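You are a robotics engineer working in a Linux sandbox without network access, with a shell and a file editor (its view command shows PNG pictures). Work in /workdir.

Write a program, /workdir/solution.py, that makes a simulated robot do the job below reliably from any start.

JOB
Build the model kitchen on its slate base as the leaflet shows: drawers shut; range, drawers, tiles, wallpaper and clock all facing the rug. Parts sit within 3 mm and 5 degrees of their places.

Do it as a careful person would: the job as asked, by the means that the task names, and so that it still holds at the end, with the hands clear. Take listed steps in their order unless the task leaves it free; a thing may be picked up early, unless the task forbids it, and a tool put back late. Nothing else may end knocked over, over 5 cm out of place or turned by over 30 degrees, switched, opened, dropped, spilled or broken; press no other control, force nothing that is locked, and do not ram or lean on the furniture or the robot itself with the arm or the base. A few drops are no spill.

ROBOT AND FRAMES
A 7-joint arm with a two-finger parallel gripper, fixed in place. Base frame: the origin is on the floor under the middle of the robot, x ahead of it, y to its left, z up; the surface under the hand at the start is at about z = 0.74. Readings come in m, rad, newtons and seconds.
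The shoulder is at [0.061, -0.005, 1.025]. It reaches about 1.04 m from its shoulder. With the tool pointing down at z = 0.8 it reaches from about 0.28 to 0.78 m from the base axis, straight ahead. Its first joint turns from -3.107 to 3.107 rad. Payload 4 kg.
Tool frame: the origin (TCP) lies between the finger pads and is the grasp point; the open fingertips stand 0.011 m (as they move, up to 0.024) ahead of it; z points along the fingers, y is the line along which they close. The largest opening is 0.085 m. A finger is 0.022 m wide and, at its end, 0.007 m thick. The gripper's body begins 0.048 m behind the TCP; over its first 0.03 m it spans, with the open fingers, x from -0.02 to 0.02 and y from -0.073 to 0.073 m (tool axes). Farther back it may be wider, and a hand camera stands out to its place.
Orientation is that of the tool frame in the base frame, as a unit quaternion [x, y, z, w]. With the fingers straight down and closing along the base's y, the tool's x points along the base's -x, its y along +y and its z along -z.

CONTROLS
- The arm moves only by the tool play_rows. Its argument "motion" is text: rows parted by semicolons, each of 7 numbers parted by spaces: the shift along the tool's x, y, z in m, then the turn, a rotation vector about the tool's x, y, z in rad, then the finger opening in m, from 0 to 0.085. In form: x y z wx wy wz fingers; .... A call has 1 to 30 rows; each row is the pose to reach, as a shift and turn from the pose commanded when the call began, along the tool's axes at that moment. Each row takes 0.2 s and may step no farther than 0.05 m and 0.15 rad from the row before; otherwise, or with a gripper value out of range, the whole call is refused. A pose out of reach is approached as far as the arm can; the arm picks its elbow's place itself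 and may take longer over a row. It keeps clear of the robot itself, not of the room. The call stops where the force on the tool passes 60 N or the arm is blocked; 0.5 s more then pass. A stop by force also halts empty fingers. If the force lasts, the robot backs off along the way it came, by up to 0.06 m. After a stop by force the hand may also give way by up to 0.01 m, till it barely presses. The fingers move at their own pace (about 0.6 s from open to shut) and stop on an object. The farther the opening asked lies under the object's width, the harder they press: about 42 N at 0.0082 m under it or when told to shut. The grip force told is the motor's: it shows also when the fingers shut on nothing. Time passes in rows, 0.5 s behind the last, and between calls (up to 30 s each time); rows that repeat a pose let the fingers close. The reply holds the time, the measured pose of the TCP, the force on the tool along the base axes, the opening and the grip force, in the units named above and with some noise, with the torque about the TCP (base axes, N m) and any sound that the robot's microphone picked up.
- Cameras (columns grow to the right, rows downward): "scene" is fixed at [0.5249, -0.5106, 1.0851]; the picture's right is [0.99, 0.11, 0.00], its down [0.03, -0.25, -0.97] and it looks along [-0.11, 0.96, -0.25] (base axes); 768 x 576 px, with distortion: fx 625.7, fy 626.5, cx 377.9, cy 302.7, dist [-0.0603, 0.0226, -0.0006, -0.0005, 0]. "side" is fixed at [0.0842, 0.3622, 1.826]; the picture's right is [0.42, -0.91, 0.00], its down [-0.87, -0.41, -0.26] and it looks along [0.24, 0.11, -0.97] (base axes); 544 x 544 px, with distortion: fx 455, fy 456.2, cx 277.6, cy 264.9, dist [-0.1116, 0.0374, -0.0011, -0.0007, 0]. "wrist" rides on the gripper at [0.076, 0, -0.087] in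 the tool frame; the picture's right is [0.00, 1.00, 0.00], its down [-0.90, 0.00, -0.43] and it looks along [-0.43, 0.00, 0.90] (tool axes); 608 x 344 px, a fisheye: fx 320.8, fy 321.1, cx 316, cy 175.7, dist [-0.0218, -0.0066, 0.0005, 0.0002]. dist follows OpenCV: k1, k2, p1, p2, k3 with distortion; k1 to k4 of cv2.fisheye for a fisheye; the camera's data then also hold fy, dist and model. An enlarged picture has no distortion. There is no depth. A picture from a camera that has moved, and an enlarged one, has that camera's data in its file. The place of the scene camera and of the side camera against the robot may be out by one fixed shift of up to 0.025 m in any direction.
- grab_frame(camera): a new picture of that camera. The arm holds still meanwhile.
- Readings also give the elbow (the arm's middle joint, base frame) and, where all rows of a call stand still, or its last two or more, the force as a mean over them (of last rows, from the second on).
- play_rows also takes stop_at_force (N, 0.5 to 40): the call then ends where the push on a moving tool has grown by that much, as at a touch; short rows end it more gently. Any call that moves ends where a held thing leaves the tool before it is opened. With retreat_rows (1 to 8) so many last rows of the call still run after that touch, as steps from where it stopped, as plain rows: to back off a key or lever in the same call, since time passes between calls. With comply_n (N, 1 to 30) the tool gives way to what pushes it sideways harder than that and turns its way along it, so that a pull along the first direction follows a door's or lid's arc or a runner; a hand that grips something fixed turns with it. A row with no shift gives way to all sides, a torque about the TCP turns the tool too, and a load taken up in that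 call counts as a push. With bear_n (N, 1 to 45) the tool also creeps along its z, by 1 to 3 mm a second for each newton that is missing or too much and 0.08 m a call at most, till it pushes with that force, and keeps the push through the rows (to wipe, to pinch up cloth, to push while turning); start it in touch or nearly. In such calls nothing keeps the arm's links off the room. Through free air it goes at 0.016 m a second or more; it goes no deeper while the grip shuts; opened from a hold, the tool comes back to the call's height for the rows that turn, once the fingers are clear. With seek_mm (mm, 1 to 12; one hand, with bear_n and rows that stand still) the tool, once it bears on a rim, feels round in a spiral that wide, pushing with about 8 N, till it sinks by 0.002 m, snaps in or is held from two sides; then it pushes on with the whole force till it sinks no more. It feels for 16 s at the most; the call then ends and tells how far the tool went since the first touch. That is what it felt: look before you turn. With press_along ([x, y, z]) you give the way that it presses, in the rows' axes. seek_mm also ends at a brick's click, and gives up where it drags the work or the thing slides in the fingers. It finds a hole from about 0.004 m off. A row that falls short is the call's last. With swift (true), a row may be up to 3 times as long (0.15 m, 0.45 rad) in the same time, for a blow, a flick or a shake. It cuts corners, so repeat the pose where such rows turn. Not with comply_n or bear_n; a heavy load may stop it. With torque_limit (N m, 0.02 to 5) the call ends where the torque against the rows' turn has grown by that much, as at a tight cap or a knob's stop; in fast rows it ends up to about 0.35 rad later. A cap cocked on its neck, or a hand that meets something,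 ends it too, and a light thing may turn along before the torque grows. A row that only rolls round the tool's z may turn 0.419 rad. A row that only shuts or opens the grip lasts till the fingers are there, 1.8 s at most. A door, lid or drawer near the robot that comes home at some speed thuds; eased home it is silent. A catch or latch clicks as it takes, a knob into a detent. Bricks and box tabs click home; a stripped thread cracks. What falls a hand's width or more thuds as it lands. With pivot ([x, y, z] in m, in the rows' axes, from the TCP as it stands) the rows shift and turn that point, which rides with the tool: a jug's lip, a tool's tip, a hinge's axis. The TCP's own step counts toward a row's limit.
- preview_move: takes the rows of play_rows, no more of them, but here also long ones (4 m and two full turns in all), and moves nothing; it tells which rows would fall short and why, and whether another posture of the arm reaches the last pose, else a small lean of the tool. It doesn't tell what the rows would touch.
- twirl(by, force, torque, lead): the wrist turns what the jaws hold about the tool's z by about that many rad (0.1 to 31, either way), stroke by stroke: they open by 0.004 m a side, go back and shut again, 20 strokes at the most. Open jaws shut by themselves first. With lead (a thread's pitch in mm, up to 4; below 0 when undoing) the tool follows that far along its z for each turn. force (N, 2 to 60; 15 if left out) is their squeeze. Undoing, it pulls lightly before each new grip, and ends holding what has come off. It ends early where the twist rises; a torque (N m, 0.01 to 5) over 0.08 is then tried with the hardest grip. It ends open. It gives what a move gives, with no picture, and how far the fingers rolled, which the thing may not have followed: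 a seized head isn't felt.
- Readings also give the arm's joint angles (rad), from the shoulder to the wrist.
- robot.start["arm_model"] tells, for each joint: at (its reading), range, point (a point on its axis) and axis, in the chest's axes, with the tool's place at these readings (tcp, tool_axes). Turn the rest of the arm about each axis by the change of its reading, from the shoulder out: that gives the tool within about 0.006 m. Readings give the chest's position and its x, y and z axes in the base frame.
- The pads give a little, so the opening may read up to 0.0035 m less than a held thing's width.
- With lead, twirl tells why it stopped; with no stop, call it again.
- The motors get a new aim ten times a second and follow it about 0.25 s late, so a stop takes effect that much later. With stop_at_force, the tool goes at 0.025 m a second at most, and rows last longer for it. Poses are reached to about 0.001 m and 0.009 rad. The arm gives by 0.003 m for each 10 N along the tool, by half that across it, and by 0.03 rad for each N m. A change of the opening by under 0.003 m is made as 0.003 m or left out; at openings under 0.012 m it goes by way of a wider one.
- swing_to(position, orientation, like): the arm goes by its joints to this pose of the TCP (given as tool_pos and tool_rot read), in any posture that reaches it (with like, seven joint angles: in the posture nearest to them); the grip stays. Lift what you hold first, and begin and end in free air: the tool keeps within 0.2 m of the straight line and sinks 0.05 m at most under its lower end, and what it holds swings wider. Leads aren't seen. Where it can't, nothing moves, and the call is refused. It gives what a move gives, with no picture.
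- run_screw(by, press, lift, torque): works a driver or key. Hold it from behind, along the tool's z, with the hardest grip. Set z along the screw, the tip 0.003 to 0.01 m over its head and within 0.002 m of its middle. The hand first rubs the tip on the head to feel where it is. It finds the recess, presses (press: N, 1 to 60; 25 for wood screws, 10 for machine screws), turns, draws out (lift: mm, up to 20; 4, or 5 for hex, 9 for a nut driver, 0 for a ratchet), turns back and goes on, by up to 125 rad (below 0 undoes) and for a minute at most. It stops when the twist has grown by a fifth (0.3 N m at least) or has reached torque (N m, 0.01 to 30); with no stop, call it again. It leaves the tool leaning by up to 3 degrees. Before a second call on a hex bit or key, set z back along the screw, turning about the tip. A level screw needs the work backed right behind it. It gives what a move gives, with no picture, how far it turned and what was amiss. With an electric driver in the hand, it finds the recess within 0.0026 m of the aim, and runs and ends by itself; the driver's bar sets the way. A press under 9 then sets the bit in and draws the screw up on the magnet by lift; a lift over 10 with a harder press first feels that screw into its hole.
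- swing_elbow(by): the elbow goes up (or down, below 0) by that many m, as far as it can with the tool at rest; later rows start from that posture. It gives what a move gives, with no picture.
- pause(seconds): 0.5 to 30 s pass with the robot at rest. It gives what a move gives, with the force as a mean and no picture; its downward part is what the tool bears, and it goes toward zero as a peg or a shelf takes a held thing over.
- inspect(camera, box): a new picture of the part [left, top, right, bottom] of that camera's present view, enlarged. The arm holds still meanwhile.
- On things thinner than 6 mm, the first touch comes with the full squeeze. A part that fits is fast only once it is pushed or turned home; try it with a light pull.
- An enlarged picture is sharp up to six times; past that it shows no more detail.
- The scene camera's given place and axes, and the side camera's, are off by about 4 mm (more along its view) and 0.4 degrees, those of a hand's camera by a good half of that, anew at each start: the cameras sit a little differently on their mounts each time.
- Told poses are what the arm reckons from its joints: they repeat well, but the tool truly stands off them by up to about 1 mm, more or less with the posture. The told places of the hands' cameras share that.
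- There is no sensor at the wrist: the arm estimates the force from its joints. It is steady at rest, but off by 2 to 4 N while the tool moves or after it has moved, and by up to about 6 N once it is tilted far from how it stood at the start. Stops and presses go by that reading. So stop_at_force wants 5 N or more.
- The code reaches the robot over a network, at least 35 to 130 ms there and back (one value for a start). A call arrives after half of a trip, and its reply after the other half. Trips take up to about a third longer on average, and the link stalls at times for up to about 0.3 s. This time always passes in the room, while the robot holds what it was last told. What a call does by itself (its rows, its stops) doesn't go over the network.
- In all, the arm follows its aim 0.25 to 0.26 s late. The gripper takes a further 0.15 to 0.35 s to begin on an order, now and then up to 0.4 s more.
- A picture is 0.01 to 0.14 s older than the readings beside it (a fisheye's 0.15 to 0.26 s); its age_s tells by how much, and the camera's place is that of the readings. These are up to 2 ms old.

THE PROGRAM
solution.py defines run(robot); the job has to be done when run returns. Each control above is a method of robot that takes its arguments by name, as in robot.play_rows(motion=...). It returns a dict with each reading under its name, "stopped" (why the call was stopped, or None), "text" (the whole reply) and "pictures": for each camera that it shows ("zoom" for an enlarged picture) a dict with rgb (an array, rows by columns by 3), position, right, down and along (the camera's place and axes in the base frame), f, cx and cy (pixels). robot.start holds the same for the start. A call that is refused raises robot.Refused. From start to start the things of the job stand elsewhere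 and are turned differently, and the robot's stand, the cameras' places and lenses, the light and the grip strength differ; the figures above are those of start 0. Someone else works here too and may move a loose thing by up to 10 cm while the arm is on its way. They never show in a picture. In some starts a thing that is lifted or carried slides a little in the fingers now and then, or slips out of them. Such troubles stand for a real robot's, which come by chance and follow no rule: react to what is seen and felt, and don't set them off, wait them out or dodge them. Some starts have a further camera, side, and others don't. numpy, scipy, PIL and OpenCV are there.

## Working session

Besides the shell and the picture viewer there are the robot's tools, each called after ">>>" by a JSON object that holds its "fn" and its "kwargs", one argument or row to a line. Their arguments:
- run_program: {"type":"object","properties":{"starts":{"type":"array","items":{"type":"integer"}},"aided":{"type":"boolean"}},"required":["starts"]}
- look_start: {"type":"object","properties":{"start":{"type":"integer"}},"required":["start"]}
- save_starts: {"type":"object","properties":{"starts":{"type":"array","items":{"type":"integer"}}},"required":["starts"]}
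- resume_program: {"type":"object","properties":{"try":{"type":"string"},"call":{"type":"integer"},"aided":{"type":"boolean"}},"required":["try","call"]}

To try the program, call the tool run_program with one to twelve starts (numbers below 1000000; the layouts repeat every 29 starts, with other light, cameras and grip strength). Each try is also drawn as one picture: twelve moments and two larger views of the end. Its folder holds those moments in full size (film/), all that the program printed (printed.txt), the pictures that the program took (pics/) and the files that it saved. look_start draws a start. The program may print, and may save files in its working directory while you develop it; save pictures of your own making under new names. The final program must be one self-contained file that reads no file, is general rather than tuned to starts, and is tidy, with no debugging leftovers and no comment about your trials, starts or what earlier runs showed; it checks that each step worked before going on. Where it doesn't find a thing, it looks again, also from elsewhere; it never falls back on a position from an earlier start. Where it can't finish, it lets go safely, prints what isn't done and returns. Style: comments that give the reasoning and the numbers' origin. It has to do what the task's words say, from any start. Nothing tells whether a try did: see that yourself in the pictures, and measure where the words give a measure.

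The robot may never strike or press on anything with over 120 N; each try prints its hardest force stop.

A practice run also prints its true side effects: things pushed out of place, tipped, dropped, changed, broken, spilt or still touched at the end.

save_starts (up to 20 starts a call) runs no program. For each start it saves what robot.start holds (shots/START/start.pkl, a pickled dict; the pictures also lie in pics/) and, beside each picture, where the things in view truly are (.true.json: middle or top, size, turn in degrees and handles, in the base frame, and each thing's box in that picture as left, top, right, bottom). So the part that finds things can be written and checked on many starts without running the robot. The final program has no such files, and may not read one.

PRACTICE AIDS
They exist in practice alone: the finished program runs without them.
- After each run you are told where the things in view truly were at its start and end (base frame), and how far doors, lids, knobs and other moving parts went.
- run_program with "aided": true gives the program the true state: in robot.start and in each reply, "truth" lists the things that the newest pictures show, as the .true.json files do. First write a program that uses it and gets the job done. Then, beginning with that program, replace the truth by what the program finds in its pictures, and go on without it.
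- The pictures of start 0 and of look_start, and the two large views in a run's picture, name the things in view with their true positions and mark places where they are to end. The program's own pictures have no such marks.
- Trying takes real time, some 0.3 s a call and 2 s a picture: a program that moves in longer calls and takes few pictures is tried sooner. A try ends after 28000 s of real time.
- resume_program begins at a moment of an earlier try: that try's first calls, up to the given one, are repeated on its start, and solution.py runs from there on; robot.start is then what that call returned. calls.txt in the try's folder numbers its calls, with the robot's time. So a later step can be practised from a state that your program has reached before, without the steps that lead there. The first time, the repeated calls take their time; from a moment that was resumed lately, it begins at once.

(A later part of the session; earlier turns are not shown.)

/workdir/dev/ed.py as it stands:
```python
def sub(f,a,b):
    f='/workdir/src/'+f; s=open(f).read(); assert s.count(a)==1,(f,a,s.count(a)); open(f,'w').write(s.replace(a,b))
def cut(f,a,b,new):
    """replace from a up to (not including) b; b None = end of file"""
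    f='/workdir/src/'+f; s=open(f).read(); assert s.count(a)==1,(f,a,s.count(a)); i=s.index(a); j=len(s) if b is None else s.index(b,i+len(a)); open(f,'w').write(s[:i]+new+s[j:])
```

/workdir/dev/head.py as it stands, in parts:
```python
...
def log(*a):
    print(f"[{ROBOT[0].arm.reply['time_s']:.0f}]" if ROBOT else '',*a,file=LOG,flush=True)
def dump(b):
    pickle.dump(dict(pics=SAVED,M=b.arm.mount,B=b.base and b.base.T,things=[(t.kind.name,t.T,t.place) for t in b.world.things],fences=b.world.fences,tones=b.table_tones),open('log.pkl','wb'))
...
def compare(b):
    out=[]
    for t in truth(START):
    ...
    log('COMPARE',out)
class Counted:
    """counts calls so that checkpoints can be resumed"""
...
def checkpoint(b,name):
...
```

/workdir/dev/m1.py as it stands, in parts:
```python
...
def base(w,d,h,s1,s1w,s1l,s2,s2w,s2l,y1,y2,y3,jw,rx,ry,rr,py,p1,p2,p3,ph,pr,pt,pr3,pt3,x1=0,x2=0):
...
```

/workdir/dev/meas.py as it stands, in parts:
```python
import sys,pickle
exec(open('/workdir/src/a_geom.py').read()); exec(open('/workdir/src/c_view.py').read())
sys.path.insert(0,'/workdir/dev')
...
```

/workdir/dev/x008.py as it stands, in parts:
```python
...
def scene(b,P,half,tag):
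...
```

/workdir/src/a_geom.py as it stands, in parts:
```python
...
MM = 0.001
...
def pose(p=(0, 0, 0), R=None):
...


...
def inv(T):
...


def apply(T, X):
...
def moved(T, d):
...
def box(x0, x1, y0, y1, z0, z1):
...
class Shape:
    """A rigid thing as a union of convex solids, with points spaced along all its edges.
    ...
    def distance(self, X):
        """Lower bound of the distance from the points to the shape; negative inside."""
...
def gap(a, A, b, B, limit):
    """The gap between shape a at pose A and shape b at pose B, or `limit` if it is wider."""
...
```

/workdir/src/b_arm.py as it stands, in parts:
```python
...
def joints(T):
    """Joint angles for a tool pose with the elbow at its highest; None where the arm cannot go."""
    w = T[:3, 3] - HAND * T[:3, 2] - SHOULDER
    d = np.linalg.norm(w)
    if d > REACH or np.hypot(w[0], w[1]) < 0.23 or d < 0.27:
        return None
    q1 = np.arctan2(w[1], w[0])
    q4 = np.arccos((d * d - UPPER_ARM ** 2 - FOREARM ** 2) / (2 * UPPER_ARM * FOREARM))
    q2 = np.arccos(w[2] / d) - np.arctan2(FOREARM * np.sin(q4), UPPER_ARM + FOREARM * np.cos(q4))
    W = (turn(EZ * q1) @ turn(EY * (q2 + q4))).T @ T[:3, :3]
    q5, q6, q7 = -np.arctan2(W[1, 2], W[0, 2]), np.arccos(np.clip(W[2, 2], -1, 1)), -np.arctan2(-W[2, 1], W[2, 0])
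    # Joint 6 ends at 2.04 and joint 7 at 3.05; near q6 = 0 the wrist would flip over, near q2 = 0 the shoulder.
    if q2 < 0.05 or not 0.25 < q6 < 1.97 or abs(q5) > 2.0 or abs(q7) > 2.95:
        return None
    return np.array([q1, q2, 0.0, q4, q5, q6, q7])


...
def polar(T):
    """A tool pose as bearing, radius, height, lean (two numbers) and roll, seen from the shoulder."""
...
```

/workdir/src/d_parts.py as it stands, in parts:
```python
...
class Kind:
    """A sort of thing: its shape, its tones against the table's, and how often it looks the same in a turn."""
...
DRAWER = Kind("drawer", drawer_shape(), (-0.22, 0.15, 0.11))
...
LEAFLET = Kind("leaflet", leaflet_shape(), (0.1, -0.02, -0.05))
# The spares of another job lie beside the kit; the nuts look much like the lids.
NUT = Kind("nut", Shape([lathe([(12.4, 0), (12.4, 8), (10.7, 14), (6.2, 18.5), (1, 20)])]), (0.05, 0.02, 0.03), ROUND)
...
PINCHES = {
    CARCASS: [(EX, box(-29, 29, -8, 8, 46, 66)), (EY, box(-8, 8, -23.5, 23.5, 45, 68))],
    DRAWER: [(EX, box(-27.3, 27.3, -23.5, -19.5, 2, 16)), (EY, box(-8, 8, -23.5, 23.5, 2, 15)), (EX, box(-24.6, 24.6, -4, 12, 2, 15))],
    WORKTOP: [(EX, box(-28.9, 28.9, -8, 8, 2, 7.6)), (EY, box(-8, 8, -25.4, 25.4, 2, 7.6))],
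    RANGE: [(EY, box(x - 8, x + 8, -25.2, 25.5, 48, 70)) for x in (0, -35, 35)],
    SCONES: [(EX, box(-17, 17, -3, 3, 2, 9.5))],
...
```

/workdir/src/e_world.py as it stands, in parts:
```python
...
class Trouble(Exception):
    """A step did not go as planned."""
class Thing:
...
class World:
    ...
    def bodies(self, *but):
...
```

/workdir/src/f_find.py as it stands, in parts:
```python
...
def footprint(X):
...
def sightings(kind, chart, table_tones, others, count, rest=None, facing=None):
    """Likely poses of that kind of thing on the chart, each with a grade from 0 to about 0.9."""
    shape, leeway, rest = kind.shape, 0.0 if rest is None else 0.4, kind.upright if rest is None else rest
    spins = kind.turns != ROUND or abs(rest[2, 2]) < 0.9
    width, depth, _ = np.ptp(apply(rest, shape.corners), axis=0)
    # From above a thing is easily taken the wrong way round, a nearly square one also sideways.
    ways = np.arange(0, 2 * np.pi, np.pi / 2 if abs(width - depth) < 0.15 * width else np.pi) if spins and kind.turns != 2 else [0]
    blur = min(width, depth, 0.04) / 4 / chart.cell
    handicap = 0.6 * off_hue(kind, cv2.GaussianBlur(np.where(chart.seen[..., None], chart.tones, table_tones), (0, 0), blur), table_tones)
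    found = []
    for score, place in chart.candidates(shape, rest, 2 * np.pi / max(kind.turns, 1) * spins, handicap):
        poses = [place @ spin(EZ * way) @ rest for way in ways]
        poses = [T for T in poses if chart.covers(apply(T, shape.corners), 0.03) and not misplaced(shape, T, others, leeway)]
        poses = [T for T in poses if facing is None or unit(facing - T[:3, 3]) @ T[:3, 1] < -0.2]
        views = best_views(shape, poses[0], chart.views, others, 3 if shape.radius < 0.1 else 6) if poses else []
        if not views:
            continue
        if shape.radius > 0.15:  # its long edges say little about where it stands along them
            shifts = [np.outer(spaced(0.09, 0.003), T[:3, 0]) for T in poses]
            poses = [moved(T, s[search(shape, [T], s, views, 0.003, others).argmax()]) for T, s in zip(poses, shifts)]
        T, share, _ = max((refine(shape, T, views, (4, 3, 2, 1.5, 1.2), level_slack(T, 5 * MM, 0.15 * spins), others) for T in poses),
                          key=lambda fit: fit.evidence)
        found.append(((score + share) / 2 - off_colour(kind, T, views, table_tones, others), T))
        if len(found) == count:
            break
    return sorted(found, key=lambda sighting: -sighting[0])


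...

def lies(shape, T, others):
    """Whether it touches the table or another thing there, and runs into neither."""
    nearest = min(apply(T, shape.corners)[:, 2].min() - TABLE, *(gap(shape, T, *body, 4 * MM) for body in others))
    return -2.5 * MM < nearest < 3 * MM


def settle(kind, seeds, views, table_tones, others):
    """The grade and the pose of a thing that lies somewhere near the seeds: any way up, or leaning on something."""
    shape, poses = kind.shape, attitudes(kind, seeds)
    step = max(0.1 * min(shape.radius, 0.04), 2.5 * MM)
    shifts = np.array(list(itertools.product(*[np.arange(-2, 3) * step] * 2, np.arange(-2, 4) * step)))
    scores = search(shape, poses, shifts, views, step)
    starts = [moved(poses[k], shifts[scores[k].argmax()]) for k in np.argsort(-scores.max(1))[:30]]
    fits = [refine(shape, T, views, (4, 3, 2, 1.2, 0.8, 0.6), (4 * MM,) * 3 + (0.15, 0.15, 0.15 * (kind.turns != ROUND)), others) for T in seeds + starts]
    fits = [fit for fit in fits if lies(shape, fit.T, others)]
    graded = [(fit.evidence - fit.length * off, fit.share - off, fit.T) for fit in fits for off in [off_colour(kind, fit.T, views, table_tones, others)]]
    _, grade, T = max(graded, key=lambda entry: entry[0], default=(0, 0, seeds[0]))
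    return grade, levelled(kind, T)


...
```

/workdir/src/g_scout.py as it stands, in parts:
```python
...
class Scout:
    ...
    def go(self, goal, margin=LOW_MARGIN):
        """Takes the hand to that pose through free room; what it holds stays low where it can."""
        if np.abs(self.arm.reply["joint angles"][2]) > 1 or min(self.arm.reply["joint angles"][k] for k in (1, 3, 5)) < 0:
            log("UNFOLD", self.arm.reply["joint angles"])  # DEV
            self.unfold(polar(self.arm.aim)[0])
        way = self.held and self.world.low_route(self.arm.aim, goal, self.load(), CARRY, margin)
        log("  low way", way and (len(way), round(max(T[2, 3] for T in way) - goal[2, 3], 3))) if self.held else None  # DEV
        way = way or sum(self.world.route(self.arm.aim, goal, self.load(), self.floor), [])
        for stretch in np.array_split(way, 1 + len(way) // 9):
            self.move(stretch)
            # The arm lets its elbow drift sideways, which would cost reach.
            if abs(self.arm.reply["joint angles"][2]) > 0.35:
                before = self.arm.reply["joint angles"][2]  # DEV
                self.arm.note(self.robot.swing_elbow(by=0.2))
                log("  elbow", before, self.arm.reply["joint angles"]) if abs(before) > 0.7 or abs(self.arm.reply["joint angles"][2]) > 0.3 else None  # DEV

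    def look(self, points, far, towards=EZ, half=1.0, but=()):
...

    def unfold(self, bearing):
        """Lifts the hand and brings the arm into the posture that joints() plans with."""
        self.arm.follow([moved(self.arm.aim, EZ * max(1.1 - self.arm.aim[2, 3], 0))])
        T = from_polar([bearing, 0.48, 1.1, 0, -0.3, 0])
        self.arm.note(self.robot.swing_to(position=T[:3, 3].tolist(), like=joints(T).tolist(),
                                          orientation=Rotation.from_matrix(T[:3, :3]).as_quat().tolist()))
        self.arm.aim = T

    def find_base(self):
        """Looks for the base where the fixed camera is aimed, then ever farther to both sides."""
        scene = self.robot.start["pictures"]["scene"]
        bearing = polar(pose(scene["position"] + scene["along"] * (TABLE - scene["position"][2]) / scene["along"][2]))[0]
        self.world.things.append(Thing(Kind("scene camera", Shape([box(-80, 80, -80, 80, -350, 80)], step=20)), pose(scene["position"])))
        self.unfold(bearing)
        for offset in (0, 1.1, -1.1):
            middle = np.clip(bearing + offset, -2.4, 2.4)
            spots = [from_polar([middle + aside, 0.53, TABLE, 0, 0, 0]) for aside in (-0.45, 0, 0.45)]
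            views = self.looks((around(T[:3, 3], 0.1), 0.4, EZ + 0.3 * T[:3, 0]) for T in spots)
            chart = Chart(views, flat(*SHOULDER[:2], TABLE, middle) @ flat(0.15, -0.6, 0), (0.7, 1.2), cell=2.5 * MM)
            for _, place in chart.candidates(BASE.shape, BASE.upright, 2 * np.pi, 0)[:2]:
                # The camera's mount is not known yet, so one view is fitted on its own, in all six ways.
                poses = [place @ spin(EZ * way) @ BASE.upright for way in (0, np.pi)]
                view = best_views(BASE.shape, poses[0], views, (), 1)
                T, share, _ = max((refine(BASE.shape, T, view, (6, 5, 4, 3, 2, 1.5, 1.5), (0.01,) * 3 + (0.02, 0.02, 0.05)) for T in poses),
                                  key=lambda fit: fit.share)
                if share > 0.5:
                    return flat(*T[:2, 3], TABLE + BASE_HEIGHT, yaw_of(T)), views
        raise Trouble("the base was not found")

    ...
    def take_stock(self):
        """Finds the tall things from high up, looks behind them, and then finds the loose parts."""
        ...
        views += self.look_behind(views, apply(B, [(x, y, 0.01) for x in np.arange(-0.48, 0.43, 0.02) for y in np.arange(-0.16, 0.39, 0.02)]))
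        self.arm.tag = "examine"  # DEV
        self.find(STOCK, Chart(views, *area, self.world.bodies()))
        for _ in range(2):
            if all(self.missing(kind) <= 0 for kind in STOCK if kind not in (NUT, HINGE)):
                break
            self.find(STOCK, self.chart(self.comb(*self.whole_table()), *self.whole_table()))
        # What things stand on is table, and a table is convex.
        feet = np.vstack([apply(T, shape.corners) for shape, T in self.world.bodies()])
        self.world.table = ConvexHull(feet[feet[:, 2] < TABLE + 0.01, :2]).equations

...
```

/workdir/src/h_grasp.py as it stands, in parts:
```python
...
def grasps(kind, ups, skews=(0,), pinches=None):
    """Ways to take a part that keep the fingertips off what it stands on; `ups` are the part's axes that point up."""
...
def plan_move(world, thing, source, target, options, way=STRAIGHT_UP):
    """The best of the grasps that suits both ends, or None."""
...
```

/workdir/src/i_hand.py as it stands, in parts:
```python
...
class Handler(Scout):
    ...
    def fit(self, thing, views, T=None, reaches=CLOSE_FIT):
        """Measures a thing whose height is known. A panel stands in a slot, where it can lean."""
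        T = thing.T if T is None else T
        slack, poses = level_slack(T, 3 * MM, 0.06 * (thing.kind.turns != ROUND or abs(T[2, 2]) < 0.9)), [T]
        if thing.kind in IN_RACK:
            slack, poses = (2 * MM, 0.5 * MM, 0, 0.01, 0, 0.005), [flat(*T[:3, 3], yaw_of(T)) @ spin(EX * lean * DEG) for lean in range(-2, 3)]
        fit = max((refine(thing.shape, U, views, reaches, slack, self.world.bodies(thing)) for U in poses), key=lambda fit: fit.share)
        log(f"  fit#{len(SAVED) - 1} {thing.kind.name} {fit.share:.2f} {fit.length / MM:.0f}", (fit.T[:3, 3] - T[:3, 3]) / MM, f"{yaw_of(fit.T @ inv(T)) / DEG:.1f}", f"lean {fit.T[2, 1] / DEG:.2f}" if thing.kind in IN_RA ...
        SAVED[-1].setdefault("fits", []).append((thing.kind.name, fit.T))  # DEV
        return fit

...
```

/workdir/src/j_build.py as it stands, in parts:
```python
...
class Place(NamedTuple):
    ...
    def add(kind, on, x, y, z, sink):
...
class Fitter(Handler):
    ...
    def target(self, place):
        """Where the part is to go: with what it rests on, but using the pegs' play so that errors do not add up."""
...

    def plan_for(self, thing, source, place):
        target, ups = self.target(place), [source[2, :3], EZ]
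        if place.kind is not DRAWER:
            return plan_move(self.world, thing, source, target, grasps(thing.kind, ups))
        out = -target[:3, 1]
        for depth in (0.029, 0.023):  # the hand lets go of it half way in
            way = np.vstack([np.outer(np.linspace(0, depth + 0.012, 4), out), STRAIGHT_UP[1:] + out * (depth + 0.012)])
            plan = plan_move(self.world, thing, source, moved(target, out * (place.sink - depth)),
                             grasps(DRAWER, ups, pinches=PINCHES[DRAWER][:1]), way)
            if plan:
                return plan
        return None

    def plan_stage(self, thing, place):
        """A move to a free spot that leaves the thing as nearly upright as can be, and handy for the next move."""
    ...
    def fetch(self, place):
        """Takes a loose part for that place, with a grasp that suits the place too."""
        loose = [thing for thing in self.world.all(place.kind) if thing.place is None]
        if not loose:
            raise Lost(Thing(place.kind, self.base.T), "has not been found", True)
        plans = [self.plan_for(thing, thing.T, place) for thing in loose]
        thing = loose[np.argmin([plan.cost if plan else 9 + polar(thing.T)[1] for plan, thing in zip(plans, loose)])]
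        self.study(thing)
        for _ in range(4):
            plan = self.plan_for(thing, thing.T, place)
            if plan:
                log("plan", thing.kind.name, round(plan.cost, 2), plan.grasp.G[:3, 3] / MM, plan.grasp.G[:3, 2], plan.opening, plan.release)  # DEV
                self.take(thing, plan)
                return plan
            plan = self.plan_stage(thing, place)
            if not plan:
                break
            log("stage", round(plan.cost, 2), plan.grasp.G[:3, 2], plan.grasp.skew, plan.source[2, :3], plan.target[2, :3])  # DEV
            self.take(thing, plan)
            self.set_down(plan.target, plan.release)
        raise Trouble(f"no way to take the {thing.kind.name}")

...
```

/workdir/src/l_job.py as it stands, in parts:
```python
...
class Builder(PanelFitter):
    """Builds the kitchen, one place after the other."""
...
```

```bash
cd /workdir; cat src/k_panel.py src/l_job.py; cat dev/head.py dev/sol_drop.py dev/sol_std.py dev/offline.py dev/t1.py dev/r.sh dev/l.sh
```

```text
# ---------------------------------------------------------------- the two panels

RACK_SLOT_DEPTH, RACK_SLOT_WIDTH = 18.5 * MM, 8 * MM
# The camera is 76 mm off the pads. Gripped this near to its end, a panel shows it that end down to the foot.
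FROM_END, NIP = 58 * MM, 5.5 * MM
SLOT_TRIES = np.array([0, 0.4, -0.4, 0.8, -0.8, 1.3, -1.3]) * MM  # a slot is 0.6 mm wider than its panel
PANEL_ROOM = 9 * MM  # by which the fingers open wider than a panel


def panel_grasp(kind, side, depth, skew=0.0):
    """The tool's pose on a panel's top edge, near the end on that side, and the gap that the panel fills.

    Fingers that lean forward by `skew` touch it with just the front pad's tip and along the back of its top.
    """
    length, half, height = kind.shape.hi
    lean, width = turn(EX * skew), 2 * half * np.cos(skew) + depth * np.sin(skew)
    tip = np.array([side * (length - FROM_END), -half, height - depth]) + lean @ EY * width / 2
    R = lean @ np.c_[side * EX, -side * EY, -EZ]
    return pose(tip - R[:, 2] * fingertip(width), R), width


def nip_depth(kind, skew):
    """The depth at which the back pad overlaps the panel by NIP."""
    return (NIP + 2 * kind.shape.hi[1] * np.sin(skew)) / np.cos(skew)


class PanelFitter(Fitter):
    """Draws the panels from their rack and sets them into the base."""

    def fits_hand(self, poses, opening, panel):
        return all(joints(T) is not None for T in poses) and self.world.clearance([(hand(opening), T) for T in poses], 0.004, [panel]) > 2.5 * MM

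    def fit_racked(self, panel, views, reaches=CLOSE_FIT):
        """Measures the rack and a panel in it, which may lean either way in its slot."""
        rack = self.world.all(RACK)[0]
        fit = self.fit(rack, views, reaches=reaches)
        if fit.share > SEEN and fit.length > 0.15:
            panel.T, rack.T = fit.T @ inv(rack.T) @ panel.T, fit.T
        fit = self.fit(panel, views, reaches=reaches)
        if fit.share < SEEN:
            raise Lost(panel, "has been moved")
        panel.T = fit.T

    def end_view(self):
        """A picture of the held panel's end, from its top to its foot."""
        length, _, height = self.held.shape.hi
        return self.arm.picture(apply(self.arm.tool @ self.hold, (np.sign(self.hold[0, 0]) * (length - 0.015), 0, 0.75 * height)), 0.04)

    def grip_point(self):
        """The point of the held panel in the middle of what the pads cover."""
        tip = apply(inv(self.hold), EZ * fingertip(self.arm.opening))
        return np.array([tip[0], 0, (tip[2] + self.held.shape.hi[2]) / 2])

    def measure_panel(self, leans=(0,)):
        """Finds the held panel's pose in the fingers; tells whether it has moved between the pads.

        Edge-on, only its top and its near end show. Their long edges give its pose across the pads, and the
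        short one at its foot tells how far its weight has swung it. How far it has slid takes a touch to tell.
        """
        view = self.end_view()
        if self.arm.opening < self.held.shape.hi[1] + 1.5 * MM:
            raise Trouble(f"the {self.held.kind.name} has slipped out of the fingers")
        grip = pose(self.grip_point())
        shape, side, before = transformed(self.held.shape, inv(grip)), np.sign(self.hold[0, 0]), view.tool @ self.hold @ grip
        top, end = shape.p[:, 2] > shape.hi[2] - 0.1 * MM, side * shape.p[:, 0] > (side * shape.corners[:, 0]).max() - 0.1 * MM
        foot = shape.weighted(np.where(end & (shape.p[:, 2] < shape.lo[2] + 0.1 * MM), 4, end & ~top))
        across = np.array([0, (0.3 + 0.7 * (len(leans) > 1)) * MM, 0, 0.02, 0, 0.005])
        shape = shape.weighted(1 * (top != end))
        T = max((refine(shape, before @ spin(EX * lean * DEG), [view], (2.5, 1.2, 0.7), across) for lean in leans), key=lambda fit: fit.evidence).T
        twists = np.arange(-5, 13, 0.2)
        fits = [refine(foot, T @ spin(EY * -side * twist * DEG), [view], (0.7,), np.zeros(6)) for twist in twists]
        T = fits[np.argmax([fit.evidence / MM - 0.5 * abs(twist) for fit, twist in zip(fits, twists)])].T
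        fit = refine(shape, refine(foot, T, [view], (0.7, 0.5), (0, 0, 0, 0, 0.003, 0)).T, [view], (0.7, 0.5, 0.5), across)
        D = inv(before) @ fit.T
        log(f"  panel#{len(SAVED) - 1} {fit.share:.2f} {fit.length / MM:.0f}", D[:3, 3] / MM, turn_of(D) / DEG, round(self.arm.opening / MM, 1))  # DEV
        SAVED[-1].setdefault("fits", []).append((self.held.kind.name, fit.T @ inv(grip)))  # DEV
        if fit.share < SEEN:
            raise Trouble(f"the {self.held.kind.name} does not show in the fingers")
        self.hold = inv(view.tool) @ fit.T @ inv(grip)
        return abs(turn_of(D)[1]) > 0.8 * DEG

    def touch_down(self, T):
        """Presses the held panel onto what it stands on at that pose, which tells how deep in the fingers it is."""
        for _ in range(4):
            self.way_back.append(self.arm.aim)
            stopped = not self.arm.follow([moved(self.arm.aim, -self.error(T) - EZ * 3.5 * MM)], 0.004, True, stop_at_force=1.5 * TOUCH)
            self.arm.pause()
            above = self.error(T)[2]
            log("  touched", self.error(T) / MM, self.arm.force)  # DEV
            self.hold = self.hold @ pose(EZ * -above)
            if stopped or above > -2.5 * MM:
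                return
        raise Trouble(f"the {self.held.kind.name} finds no footing")

    def pinch(self, panel, G, width, squeeze):
        """Comes down on the racked panel along the fingers, looks again, and grips it."""
        self.arm.grip = width + PANEL_ROOM
        views = []
        self.go(panel.T @ G @ pose(EZ * -0.06))
        for back in (0.035, 0.0):
            views.append(self.picture(apply(panel.T, G[:3, 3] + 0.03 * (G[:3, 0] - EZ)), 0.07))
            self.fit_racked(panel, views)
            self.enter(panel.T @ G @ pose(EZ * -back), **({} if back else {"stop_at_force": TOUCH}))
        self.grip_panel(panel, G, width, squeeze)

    def grip_panel(self, panel, G, width, squeeze):
        self.arm.set_grip(width - squeeze)
        log("  gripped", round(self.arm.opening / MM, 1), width / MM, self.arm.reply["grasp_force"], self.arm.force)  # DEV
        if self.arm.opening < width - 2.5 * MM:
            raise Lost(panel, "is not in the fingers")
        self.world.things.remove(panel)
        self.held, self.hold, self.way_back = panel, inv(G), []

    def draw(self, upright):
        """Lifts the held panel out of its slot. It would wedge there, and take the rack along, if it leant by over 2 degrees."""
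        top = self.held.shape.hi * [0, 0, 1]
        shift = apply(upright, top) - apply(self.arm.aim @ self.hold, top)
        self.move([moved(self.arm.aim, shift + EZ * z) for z in (0.002, RACK_SLOT_DEPTH + 0.005)], stride=0.004)

    def stand_out(self, panel, upright, side, depth):
        """Gets a panel into a deep grip that fingers parallel to it cannot get to in the rack.

        Leaning fingers twist it the more the deeper they grip. So they only nip its edge, and draw it up
        and forward until it leans in the mouth of its slot. That holds its foot while they slide down it.
        """
        kind, half = panel.kind, panel.shape.hi[1]

        def notched(lean, inside=1.0, short=0.0):
            """Leaning over the slot's front rim, that far into the slot, or `short` of as far as it then goes."""
            inside = min(inside, (RACK_SLOT_WIDTH - 2 * half * np.cos(lean)) / np.sin(lean) - short)
            return upright @ pose((0, -RACK_SLOT_WIDTH / 2, RACK_SLOT_DEPTH), turn(EX * lean)) @ pose((0, half, -inside))

        def nip_fits(skew):
            G, width = panel_grasp(kind, side, nip_depth(kind, skew), skew)
            return self.fits_hand([panel.T @ G @ pose(EZ * -0.06), panel.T @ G, moved(upright @ G, EZ * 0.015)], width + PANEL_ROOM, panel)

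        def slide_fits(lean):
            poses = [moved(notched(lean) @ panel_grasp(kind, side, d)[0], EZ * z) for d in (NIP, depth) for z in (0, 0.015)]
            return self.fits_hand(poses, 2 * half + PANEL_ROOM, panel)

        skew = next(filter(nip_fits, np.arange(6, 45) * DEG), None)
        freed = next(filter(slide_fits, np.arange(18, 26) * DEG), None)  # at less the tile panel would slip back down
        if skew is None or freed is None:
            raise Trouble(f"no way to take the {kind.name}")
        lean = freed + 2 * DEG
        log("  nip", side, skew / DEG, lean / DEG)  # DEV
        G, width = panel_grasp(kind, side, nip_depth(kind, skew), skew)
        self.pinch(panel, G, width, width - 2 * half + 2 * MM)
        tilt = 0.0
        for stage in ([(1 * DEG, 17 * MM), (2 * DEG, 10 * MM), (3.5 * DEG, 6 * MM)], [(lean / 2, 4.5 * MM), (lean, 4.5 * MM)]):
            way = []
            for angle, inside in stage:
                # The nip is a hinge, and the fingers come parallel to the panel as that leans.
                self.hold = self.hold @ about(self.grip_point(), EX * skew * (angle - tilt) / lean)
                way.append(notched(angle, inside, MM) @ inv(self.hold))
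                tilt = angle
            self.move(way, stride=0.005, pressing=True)
            self.measure_panel((-1.5, 0, 1.5))
            log("  notch", self.error(notched(angle, inside, MM)) @ upright[:3, :3] / MM, turn_of(inv(notched(angle)) @ self.arm.tool @ self.hold) / DEG, self.arm.force)  # DEV
        self.touch_down(notched(lean))
        snap(self, kind.name[:4] + "a", upright[:3, 3] + EZ * 0.08)  # DEV
        self.release(2 * half + PANEL_ROOM)
        G, width = panel_grasp(kind, side, depth)
        self.move([notched(lean) @ G], stride=0.008)
        snap(self, kind.name[:4] + "b", upright[:3, 3] + EZ * 0.08)  # DEV
        self.grip_panel(panel, G, width, SQUEEZE)
        self.move([notched(freed, 4 * MM) @ G, moved(notched(freed) @ G, EZ * 0.015)], stride=0.004, pressing=True)
        self.measure_panel()
        snap(self, kind.name[:4] + "c", upright[:3, 3] + EZ * 0.08)  # DEV

    def fetch_panel(self, place):
        kind, rack, target = place.kind, self.world.all(RACK)[0], self.target(place)
        panel = self.world.all(kind)[0]
        self.arm.tag = "panel"  # DEV
        self.arm.grip = WIDE_OPEN
        X = apply(panel.T, 0.6 * kind.shape.hi * EZ)
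        self.fit_racked(panel, self.looks((around(X, 0.04), 0.33, EZ + panel.T[:3, :3] @ (side, -0.9, 0), 0.17, [panel]) for side in (-0.5, 0.5)),
                        (5, 4, 3) + CLOSE_FIT)
        upright = rack.T @ pose((inv(rack.T) @ panel.T)[0, 3] * EX + IN_RACK[kind][:3, 3])
        # The end nearer to the robot first; the deeper the grip, the more it can slide before the panel is lost.
        sides = sorted((1, -1), key=lambda side: polar(moved(upright, side * 0.05 * upright[:3, 0]))[1])
        for side, depth in itertools.product(sides, np.arange(32, 15, -4) * MM):
            G, width = panel_grasp(kind, side, depth)
            if self.fits_hand([target @ G, moved(target @ G, EZ * 0.05)], width + PANEL_ROOM, panel):
                break
        else:
            raise Trouble(f"no way to set the {kind.name} in")
        log("plan", kind.name, side, depth)  # DEV
        if self.fits_hand([panel.T @ G, moved(panel.T @ G, EZ * 0.06)], width + PANEL_ROOM, panel):
            self.pinch(panel, G, width, SQUEEZE)
            self.measure_panel()
            self.draw(upright)
        else:
            self.stand_out(panel, upright, side, depth)
        return panel

    def slanted(self, place, corner, depth, along, slant=1.0):
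        """The pose of a long part whose corner is `depth` into the slot and `along` it, and whose other end is 6 mm higher."""
        side = np.sign(corner[0])
        return self.target(place) @ flat(side * along, 0, place.sink - depth) @ about(corner, EY * slant * 3 * MM / corner[0])

    def ease_in(self, place, corner, along):
        """Sets a long part in, one corner first and clear of the slot's end. It slides to that end, and the slot guides the rest."""
        thing, last = self.held, self.slanted(place, corner, 4 * MM, along)
        self.feel_in(last, 4 * MM, np.outer(SLOT_TRIES, last[:3, 1]))
        end = -0.6 * MM * np.sign(along)
        for depth, along, slant in ((4 * MM, end, 1), (7 * MM, end, 0.7), (place.sink, 0, 0)):
            T = self.slanted(place, corner, depth, along, slant)
            self.enter(T @ inv(last) @ self.arm.aim, stride=0.002, pressing=True)
            self.arm.pause()
            log("  ease", round(depth / MM), self.error(T) @ T[:3, :3] / MM, turn_of(inv(T) @ self.arm.tool @ self.hold) / DEG, self.arm.force)  # DEV
            if self.error(T)[2] > 1.5 * MM + 0.15 * depth:
                snap(self, thing.kind.name[:4] + "stuck", T[:3, 3] + EZ * 0.05)  # DEV
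                raise Trouble(f"the {thing.kind.name} stuck on its way in")
            last = T
        width = self.arm.opening
        self.release(width + PANEL_ROOM)
        self.withdraw(thing, self.target(place))
        snap(self, thing.kind.name[:4], self.base.T[:3, 3] + EZ * 0.08)  # DEV

    def slot_in(self, place):
        """Sets a panel into the base. The picture shows its corner and the slot side by side."""
        corner, views, along = np.sign(self.hold[0, 0]) * self.held.shape.hi * EX, [], -3 * MM
        self.arm.tag = "slot"  # DEV
        behind = flat(0, 7.5 * MM, place.sink)  # on the strip of the base behind the slot
        self.go(moved(self.target(place) @ behind, EZ * 0.014) @ inv(self.hold), 0.014)
        self.measure_panel()
        for _ in range(4):
            views.append(self.picture(apply(self.target(place), 0.7 * corner + EZ * place.sink), 0.09))
            self.shift(self.base, self.fit(self.base, views).T)
            self.steer(moved(self.target(place) @ behind, EZ * 0.012))
            self.touch_down(self.target(place) @ behind)
            self.steer(moved(self.target(place) @ behind, EZ * 0.005))
            self.measure_panel()
            self.square_up(self.slanted(place, corner, -0.004, along))
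            views.append(self.picture(apply(self.target(place), 0.7 * corner + EZ * place.sink), 0.09))
            self.shift(self.base, self.fit(self.base, views).T)
            if not self.measure_panel():
                self.steer(self.slanted(place, corner, -0.003, along))
                log("  corner", apply(inv(self.target(place)) @ self.arm.tool @ self.hold, corner) / MM - corner / MM, turn_of(inv(self.target(place)) @ self.arm.tool @ self.hold) / DEG)  # DEV
                return self.ease_in(place, corner, along)
            self.steer(moved(self.slanted(place, corner, -0.014, along), self.target(place)[:3, 1] * 7.5 * MM))
        raise Trouble(f"the {self.held.kind.name} keeps sliding in the fingers")

    def cap(self, place):
        """Sets the mantel on the tile panel. It hides that from above, so the panel is measured from in front."""
        self.arm.tag = "mantel"  # DEV
        corner, along = np.sign(self.hold[0, 0]) * TILES.shape.hi * EX, 2 * MM
        front = -self.target(place)[:3, 1]
        self.approach(place, np.eye(4), [EZ * (place.sink + height) + front * 0.022 for height in (0.025, 0.008)])
        self.square_up(self.slanted(place, corner, -0.006, along))
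        self.check_hold()
        self.steer(self.slanted(place, corner, -0.003, along))
        self.ease_in(place, corner, along)


# ---------------------------------------------------------------- the whole job

class Builder(PanelFitter):
    """Builds the kitchen, one place after the other."""

    def build(self, number):
        place = PLACES[number]
        log(f"=== {number} {place.kind.name}")  # DEV
        if place.kind in IN_RACK:
            thing = self.held or self.fetch_panel(place)
            self.slot_in(place)
        elif place.kind is MANTEL:
            self.fetch(place)
            thing = self.held
            self.cap(place)
        else:
            plan, thing = self.fetch(place), self.held
            (self.slide_in if place.kind is DRAWER else self.seat)(place, plan)
        thing.place = number
        D = inv(self.base.T @ place.T) @ thing.T
        log(f"BUILT {number} {place.kind.name}", D[:3, 3] / MM, round(yaw_of(D) / DEG, 1))  # DEV

    def recover(self, trouble):
        """Gets the hand empty and clear again, and finds what has got away."""
        self.arm.tag = "recover"  # DEV
        self.arm.pause()
        if self.held and self.arm.opening < self.arm.grip + 3 * MM:
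            trouble, self.held = Lost(self.held, "fell", True), None
            trouble.thing.T = self.arm.tool @ self.hold
            log("DROPPED", trouble.thing.kind.name, "at", apply(inv(self.base.T), trouble.thing.centre) / MM)  # DEV
        if not self.held and self.arm.opening > self.arm.grip + 3 * MM:
            self.arm.set_grip(self.arm.opening + 8 * MM)
        self.back_out()
        if self.held and self.held.kind in IN_RACK:
            return
        if self.held:
            self.put_aside()
        self.arm.grip = WIDE_OPEN if self.arm.aim[2, 3] > self.floor else self.arm.grip
        self.move([moved(self.arm.aim, EZ * max(self.floor + 0.03 - self.arm.aim[2, 3], 0))])
        self.arm.set_grip(WIDE_OPEN)
        if isinstance(trouble, Lost):
            if trouble.thing in self.world.things:
                self.world.things.remove(trouble.thing)
            self.recover_from(trouble.thing.kind, trouble.thing.centre, trouble.fallen)

    def complete(self, number):
        trouble = None
        for _ in range(5):
            try:
                if trouble:
                    self.recover(trouble)
                return self.build(number)
            except Trouble as new:
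                log("TROUBLE", new)  # DEV
                trouble = new
        raise Trouble("too many tries")
exec(open('/workdir/dev/lib.py').read())
START=int(os.getcwd().split('start')[-1]); LOG=open('log.txt','w'); ROBOT=[]
def log(*a):
    print(f"[{ROBOT[0].arm.reply['time_s']:.0f}]" if ROBOT else '',*a,file=LOG,flush=True)
def dump(b):
    pickle.dump(dict(pics=SAVED,M=b.arm.mount,B=b.base and b.base.T,things=[(t.kind.name,t.T,t.place) for t in b.world.things],fences=b.world.fences,tones=b.table_tones),open('log.pkl','wb'))
NAME={'model unit carcass':CARCASS,'model drawer':DRAWER,'model worktop':WORKTOP,'model range':RANGE,'model scone board':SCONES,'model hotplate lid':LID,'model tile panel':TILES,'model wallpaper wall':WALL}
def compare(b):
    out=[]
    for t in truth(START):
        k=NAME[t['name']]; c=np.array(t['centre'][:2]); m=min(b.world.all(k),key=lambda x:np.linalg.norm(x.centre[:2]-c),default=None)
        if m is None: out.append(k.name[:4]+' MISSING'); continue
        d=np.linalg.norm(m.centre[:2]-c)/MM; a=wrap((yaw_of(m.T)-t['yaw']*DEG)*k.turns)/max(k.turns,1)/DEG
        if d>2.5 or abs(a)>2: out.append(f"{k.name[:4]} {d:.1f}mm {a:.0f}deg")
    log('COMPARE',out)
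class Counted:
    """counts calls so that checkpoints can be resumed"""
    def __init__(s,r,n=0): s.r=r; s.n=n; s.start=r.start; s.Refused=r.Refused
    def __getattr__(s,k):
        f=getattr(s.r,k)
        def g(**kw):
            s.n+=1; return f(**kw)
        return g
KINDS={k.name:k for k in list(globals().values()) if isinstance(k,Kind)}
def checkpoint(b,name):
    a=b.arm; th=b.world.things
    st=dict(n=b.robot.n,things=[(t.kind.name,{k:v for k,v in t.__dict__.items() if k not in('kind','shape','support')},th.index(t.support) if getattr(t,'support',None) else None) for t in th],fences=b.world.fences,table=b.world.table,
            arm={k:getattr(a,k) for k in('lens','mount','offset','aim','grip','reply')},start=b.robot.start,
            b={k:v for k,v in b.__dict__.items() if k not in('robot','arm','world','base','held','trace')})
    pickle.dump(st,open(f'cp_{name}.pkl','wb')); log('CHECKPOINT',name,b.robot.n)
def restore(cls,robot,path):
    st=pickle.load(open('/workdir/runs/'+path,'rb')); r=Counted(robot,st['n']); r.start=st['start']; b=cls(r); ROBOT.append(b)
    b.arm.__dict__.update(st['arm']); b.arm.note(st['arm']['reply']); b.__dict__.update(st['b']); b.world.fences=st['fences']; b.world.table=st.get('table',st['b'].get('table'))
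    for n,d,_ in st['things']:
        t=b.world.add(KINDS.get(n) or Kind("scene camera", Shape([box(-80, 80, -80, 80, -350, 80)], step=20)),None); t.__dict__.update(d)
    for t,(_,_,k) in zip(b.world.things,st['things']):
        if k is not None: t.support=b.world.things[k]
    b.base=b.world.all(BASE)[0]
    return b
def snap(b,name,X,half=0.16,cam='scene'):
    p=b.robot.start['pictures'][cam]; d=X-p['position']; z=d@p['along']
    u=np.array([d@p['right'],d@p['down']])/z*p['f']+[p['cx'],p['cy']]; s=half/z*p['f']; W=np.array(p['rgb'].shape[1::-1])
    u=np.clip(u,s,W-s); r=b.robot.inspect(camera=cam,box=[int(v) for v in (*(u-s),*(u+s))])
    cv2.imwrite(f'my_{name}.png',r['pictures']['zoom']['rgb'][...,::-1])
def wobble(b,thing,place,width):
    T0=b.arm.aim; tg=b.base.T@place.T; side=np.sign((inv(tg)@T0)[0,0])
    def top():
        v=b.arm.picture(apply(b.arm.tool,(0.03,0,0.0)),0.035); X=np.array([[side*thing.shape.hi[0]-side*0.012,0,thing.shape.hi[2] if thing.kind in IN_RACK else 0.0173]])
        sh=thing.shape.weighted((np.abs(thing.shape.p[:,2]-X[0,2])<1e-4).astype(int))
        f=max((refine(sh,tg@flat(0,y*MM,0),[v],(1,0.7,0.5),(0.1*MM,MM,0,0,0,0.003)) for y in np.arange(-5,5.1,1)),key=lambda f:f.share)
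        return round((inv(tg)@f.T)[1,3]/MM,2),round(f.share,2)
    log('WOBBLE first',top(),'hand',apply(inv(tg),b.arm.tool[:3,3])[1]/MM)
    for off in (0,1.2,-1.2,2.2,-2.2,0):
        b.arm.set_grip(width-2*MM)
        b.move([moved(T0,tg[:3,1]*(off+2)*MM),moved(T0,tg[:3,1]*off*MM)] if off==0 else [moved(T0,tg[:3,1]*off*MM)],pressing=True) if 0 else b.move([moved(T0,tg[:3,1]*off*MM)],pressing=True)
        a=top(); b.arm.set_grip(width+14*MM); c=top(); b.arm.pause(3); log('WOBBLE',off,'held',a,'free',c,'later',top())
exec(open('/workdir/dev/head.py').read())
RND=np.random.default_rng(START)
class Dropper(Builder):
    armed=False; done=set()
    def take(self,thing,plan):
        super().take(thing,plan)
        self.armed=self.number not in self.done and self.number in self.which
    def go(self,goal,margin=LOW_MARGIN):
        if self.held and self.armed:
            self.armed=False; self.done.add(self.number)
            way=self.world.low_route(self.arm.aim,goal,self.load(),CARRY,margin)
            if way:
                k=int(len(way)*RND.uniform(0.45,1)); g=self.arm.grip
                for st in np.array_split(way[:k],1+k//9): self.move(st)
                self.arm.grip=self.arm.opening+5*MM; self.arm.follow(way[k:k+2]); self.arm.set_grip(g)
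                raise Trouble('injected drop')
        super().go(goal,margin)
def run(robot):
    b=Dropper(Counted(robot)); ROBOT.append(b); b.which=WHICH
    try:
        b.take_stock(); compare(b); checkpoint(b,'stock'); del SAVED[:]
        for n in range(LAST):
            b.number=n
            try: b.complete(n); checkpoint(b,str(n))
            except Trouble as t:
                log('GAVEUP',n,t); log(traceback.format_exc()[-600:])
                if n in (0,1,10,14,15): break
                b.recover(t)
    except Exception: log(traceback.format_exc())
    dump(b)
WHICH={0,3,6,8,9,11,12,13,15,16,17,18}; LAST=20
exec(open('/workdir/dev/head.py').read())
def run(robot):
    b=Builder(Counted(robot)); ROBOT.append(b)
    try:
        b.take_stock(); compare(b); checkpoint(b,'stock'); del SAVED[:]
        for n in range(20):
            b.complete(n); checkpoint(b,str(n))
    except Exception: log(traceback.format_exc())
    dump(b)
exec(open('/workdir/dev/head.py').read().replace("START=int(os.getcwd().split('start')[-1]); LOG=open('log.txt','w')","START=0; LOG=sys.stdout"))
class Fake:
    Refused=Exception; start=None
def load(path):
    b=restore(Builder,Fake(),path); ROBOT.clear()
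    feet=np.vstack([apply(T,s.corners) for s,T in b.world.bodies(*b.world.all(STAND))]); b.world.table=ConvexHull(feet[feet[:,2]<TABLE+0.01,:2]).equations
    return b
def fill(b,n):
    "pretend place n is built"
    p=PLACES[n]; t=next(t for t in b.world.all(p.kind) if t.place is None); t.T=b.base.T@p.T; t.place=n
exec(open('/workdir/dev/offline.py').read())
for f in sorted(glob.glob('runs/040_*/cp_stock.pkl')+glob.glob('runs/038_*/cp_stock.pkl')+glob.glob('runs/02[01]_*/cp_stock.pkl')+glob.glob('runs/022_start4/cp_stock.pkl')):
    b=load(f[5:]); out=[]; t0=time.time()
    for n,p in enumerate(PLACES):
        if p.kind in IN_RACK: fill(b,n); continue
        loose=[t for t in b.world.all(p.kind) if t.place is None]; plans=[b.plan_for(t,t.T,p) for t in loose]
        k=np.argmin([q.cost if q else 9+polar(t.T)[1] for q,t in zip(plans,loose)]); t=loose[k]
        if not plans[k]:
            q=b.plan_stage(t,p); out.append(f"{n}{p.kind.name[:4]}:"+('stage' if q else 'NONE'))
        t.T=b.base.T@p.T; t.place=n
    print(f[5:-13],out,round(time.time()-t0))
#!/bin/bash
# short report of runs NNN
for d in /workdir/runs/$1_*; do echo "--- $(basename $d): $(grep -c BUILT $d/log.txt) built; $(grep COMPARE $d/log.txt | cut -d' ' -f2-)"; grep -E "TROUBLE|DROPPED|UNFOLD|Error|Trouble:|stage|hunt|GAVEUP|nudge|AUDIT|missing \['" $d/log.txt | grep -v "injected\|raise \|log(" | sed 's/np.float64//g; s/array//g; s/the arm stopped (stopped in row [0-9]*: the held thing left.*/SLIP/; s/  */ /g' | cut -c1-${2:-130}; done
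#!/bin/bash
sed 's/np.float64//g; s/array//g' /workdir/runs/$1/log.txt | grep -v "REPLY out of reach\|  elbow\|  sides\|  rivals" | cut -c1-${2:-170}
```

```bash
cd /workdir; cat > /tmp/e1.py <<'EOF'
exec(open('/workdir/dev/ed.py').read())
cut('a_geom.py','    # Joint 6 ends at 2.04','        return None\n    return np.array([q1','''    # Joint 6 ends at 2.04 and joint 7 at 3.05. The shoulder would flip over near q2 = 0, and the wrist
    # where the hand does not bend down from the forearm.
    if q2 < 0.05 or q6 * np.cos(q5) < 0.3 or q6 > 1.97 or abs(q7) > 2.95:
''')
cut('f_find.py','def lies(shape','def settle(','''def lies(shape, T, others):
    """Whether it touches the table or another thing there, and runs into neither. Pegs may reach into it."""
    height = apply(T, shape.corners)[:, 2].min() - TABLE
    touched = [(other, U) for other, U in others if gap(shape, T, other, U, 3 * MM) < 3 * MM]
    deepest = min([height] + [other.distance(apply(inv(U) @ T, shape.p)).min() for other, U in touched])
    return deepest > -2.5 * MM and (height < 3 * MM or bool(touched))


''')
sub('d_parts.py','# The spares of another job','STAND = Kind("scene camera", Shape([box(-80, 80, -80, 80, -350, 80)], step=20))  # with room to spare\n# The spares of another job')
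sub('g_scout.py','self.world.things.append(Thing(Kind("scene camera", Shape([box(-80, 80, -80, 80, -350, 80)], step=20)), pose(scene["position"])))','self.world.add(STAND, pose(scene["position"]))')
sub('g_scout.py','for shape, T in self.world.bodies()])\n        self.world.table','for shape, T in self.world.bodies(*self.world.all(STAND))])\n        self.world.table')
cut('g_scout.py','        if np.abs(self.arm.reply["joint angles"][2]) > 1','        way = self.held and','''        _, q2, q3, q4, q5, q6, _ = self.arm.reply["joint angles"]
        if not self.held and (min(q2, q4, q6) < 0 or abs(q3) > 1 or abs(q5) > 1.7):
            log("UNFOLD", self.arm.reply["joint angles"])  # DEV
            self.unfold(polar(self.arm.aim)[0])
''')
cut('g_scout.py','        views = []\n        for wish in wishes:','    def unfold(','''        views = []
        for wish in wishes:
            for _ in range(2):
                try:
                    views.append(self.look(*wish))
                    break
                except Trouble as trouble:
                    log("look skipped:", trouble)  # DEV
                    if not self.arm.stop:
                        break
                    self.unfold(polar(self.arm.aim)[0])
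        return views

''')
sub('g_scout.py','        self.arm.aim = T\n','        self.arm.aim, self.arm.stop = T, None\n')
sub('i_hand.py','''        T = thing.T if T is None else T
        slack, poses''','''        if not views:
            raise Trouble(f"no view of the {thing.kind.name}")
        T = thing.T if T is None else T
        slack, poses''')
cut('j_build.py','        out = -target[:3, 1]\n','            if plan:\n                return plan\n        return None\n\n    def plan_stage','''        # The camera has to be over the drawer's back, or else the drawer hides the carcass from it.
        out, options = -target[:3, 1], [grasp for grasp in grasps(DRAWER, ups, pinches=PINCHES[DRAWER][:1]) if grasp.G[1, 0] > 0]
        for depth in (0.029, 0.023):  # the hand lets go of it half way in
            way = np.vstack([np.outer(np.linspace(0, depth + 0.012, 4), out), STRAIGHT_UP[1:] + out * (depth + 0.012)])
            plan = plan_move(self.world, thing, source, moved(target, out * (place.sink - depth)), options, way)
''')
sub('j_build.py','''        thing = loose[np.argmin([plan.cost if plan else 9 + polar(thing.T)[1] for plan, thing in zip(plans, loose)])]
''','''        costs = [plan.cost if plan else 9 + polar(thing.T)[1] for plan, thing in zip(plans, loose)]
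        # What has fallen onto the base is in the way there.
        thing = loose[np.argmin([cost - 20 * self.on_base(thing) for cost, thing in zip(costs, loose)])]
''')
sub('j_build.py','''    def plan_for(self''','''    def on_base(self, thing):
        return cv2.intersectConvexConvex(*(footprint(apply(T, shape.corners)) for shape, T in (thing.body, self.base.body)))[0] > 0

    def plan_for(self''')
EOF
python3 /tmp/e1.py && time python3 dev/t1.py 2>&1 | tail -20
```

```text
Traceback (most recent call last):
  File "/tmp/e1.py", line 2, in <module>
    cut('a_geom.py','    # Joint 6 ends at 2.04','        return None\n    return np.array([q1','''    # Joint 6 ends at 2.04 and joint 7 at 3.05. The shoulder would flip over near q2 = 0, and the wrist
    ~~~^^^^^^^^^^^^^^^^^^^^^^^^^^^^^^^^^^^^^^^^^^^^^^^^^^^^^^^^^^^^^^^^^^^^^^^^^^^^^^^^^^^^^^^^^^^^^^^^^^^^^^^^^^^^^^^^^^^^^^^^^^^^^^^^^^^^^^^^^^^^^^^^^^^^^^^^^^^^^^^^^^^^^^^^^^^^^^^^^^^^^^^^^^^^^^^^^^^
  File "<string>", line 5, in cut
AssertionError: ('/workdir/src/a_geom.py', '    # Joint 6 ends at 2.04', 0)
```

```bash
cd /workdir; grep -ln "Joint 6" src/*; sed -i "s/cut('a_geom.py','    # Joint 6/cut('b_arm.py','    # Joint 6/" /tmp/e1.py; python3 /tmp/e1.py && time python3 dev/t1.py 2>&1 | tail -20
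```

```text
src/b_arm.py
020_start12 ['7draw:NONE', '15mant:NONE'] 10
021_start16 [] 9
022_start4 ['1carc:NONE', '7draw:stage'] 11
038_start1 ['10rang:stage'] 11
038_start2 ['1carc:stage', '17vase:stage'] 11
038_start3 ['7draw:stage'] 10
038_start6 [] 9
040_start0 ['5draw:stage', '6draw:stage', '7draw:stage'] 9
040_start10 ['1carc:stage', '7draw:stage'] 14
040_start11 [] 12
040_start8 ['7draw:stage'] 10
real	1m57.084s
user	1m57.114s
sys	0m0.084s
```

```bash
cd /workdir
cat > solution.py <<'EOF'
exec(open('/workdir/dev/head.py').read())
def run(robot):
    b=Builder(Counted(robot)); ROBOT.append(b)
    try:
        b.take_stock(); compare(b); checkpoint(b,'stock')
    except Exception: log(traceback.format_exc())
    dump(b)
EOF
```

```text
(no output)
```

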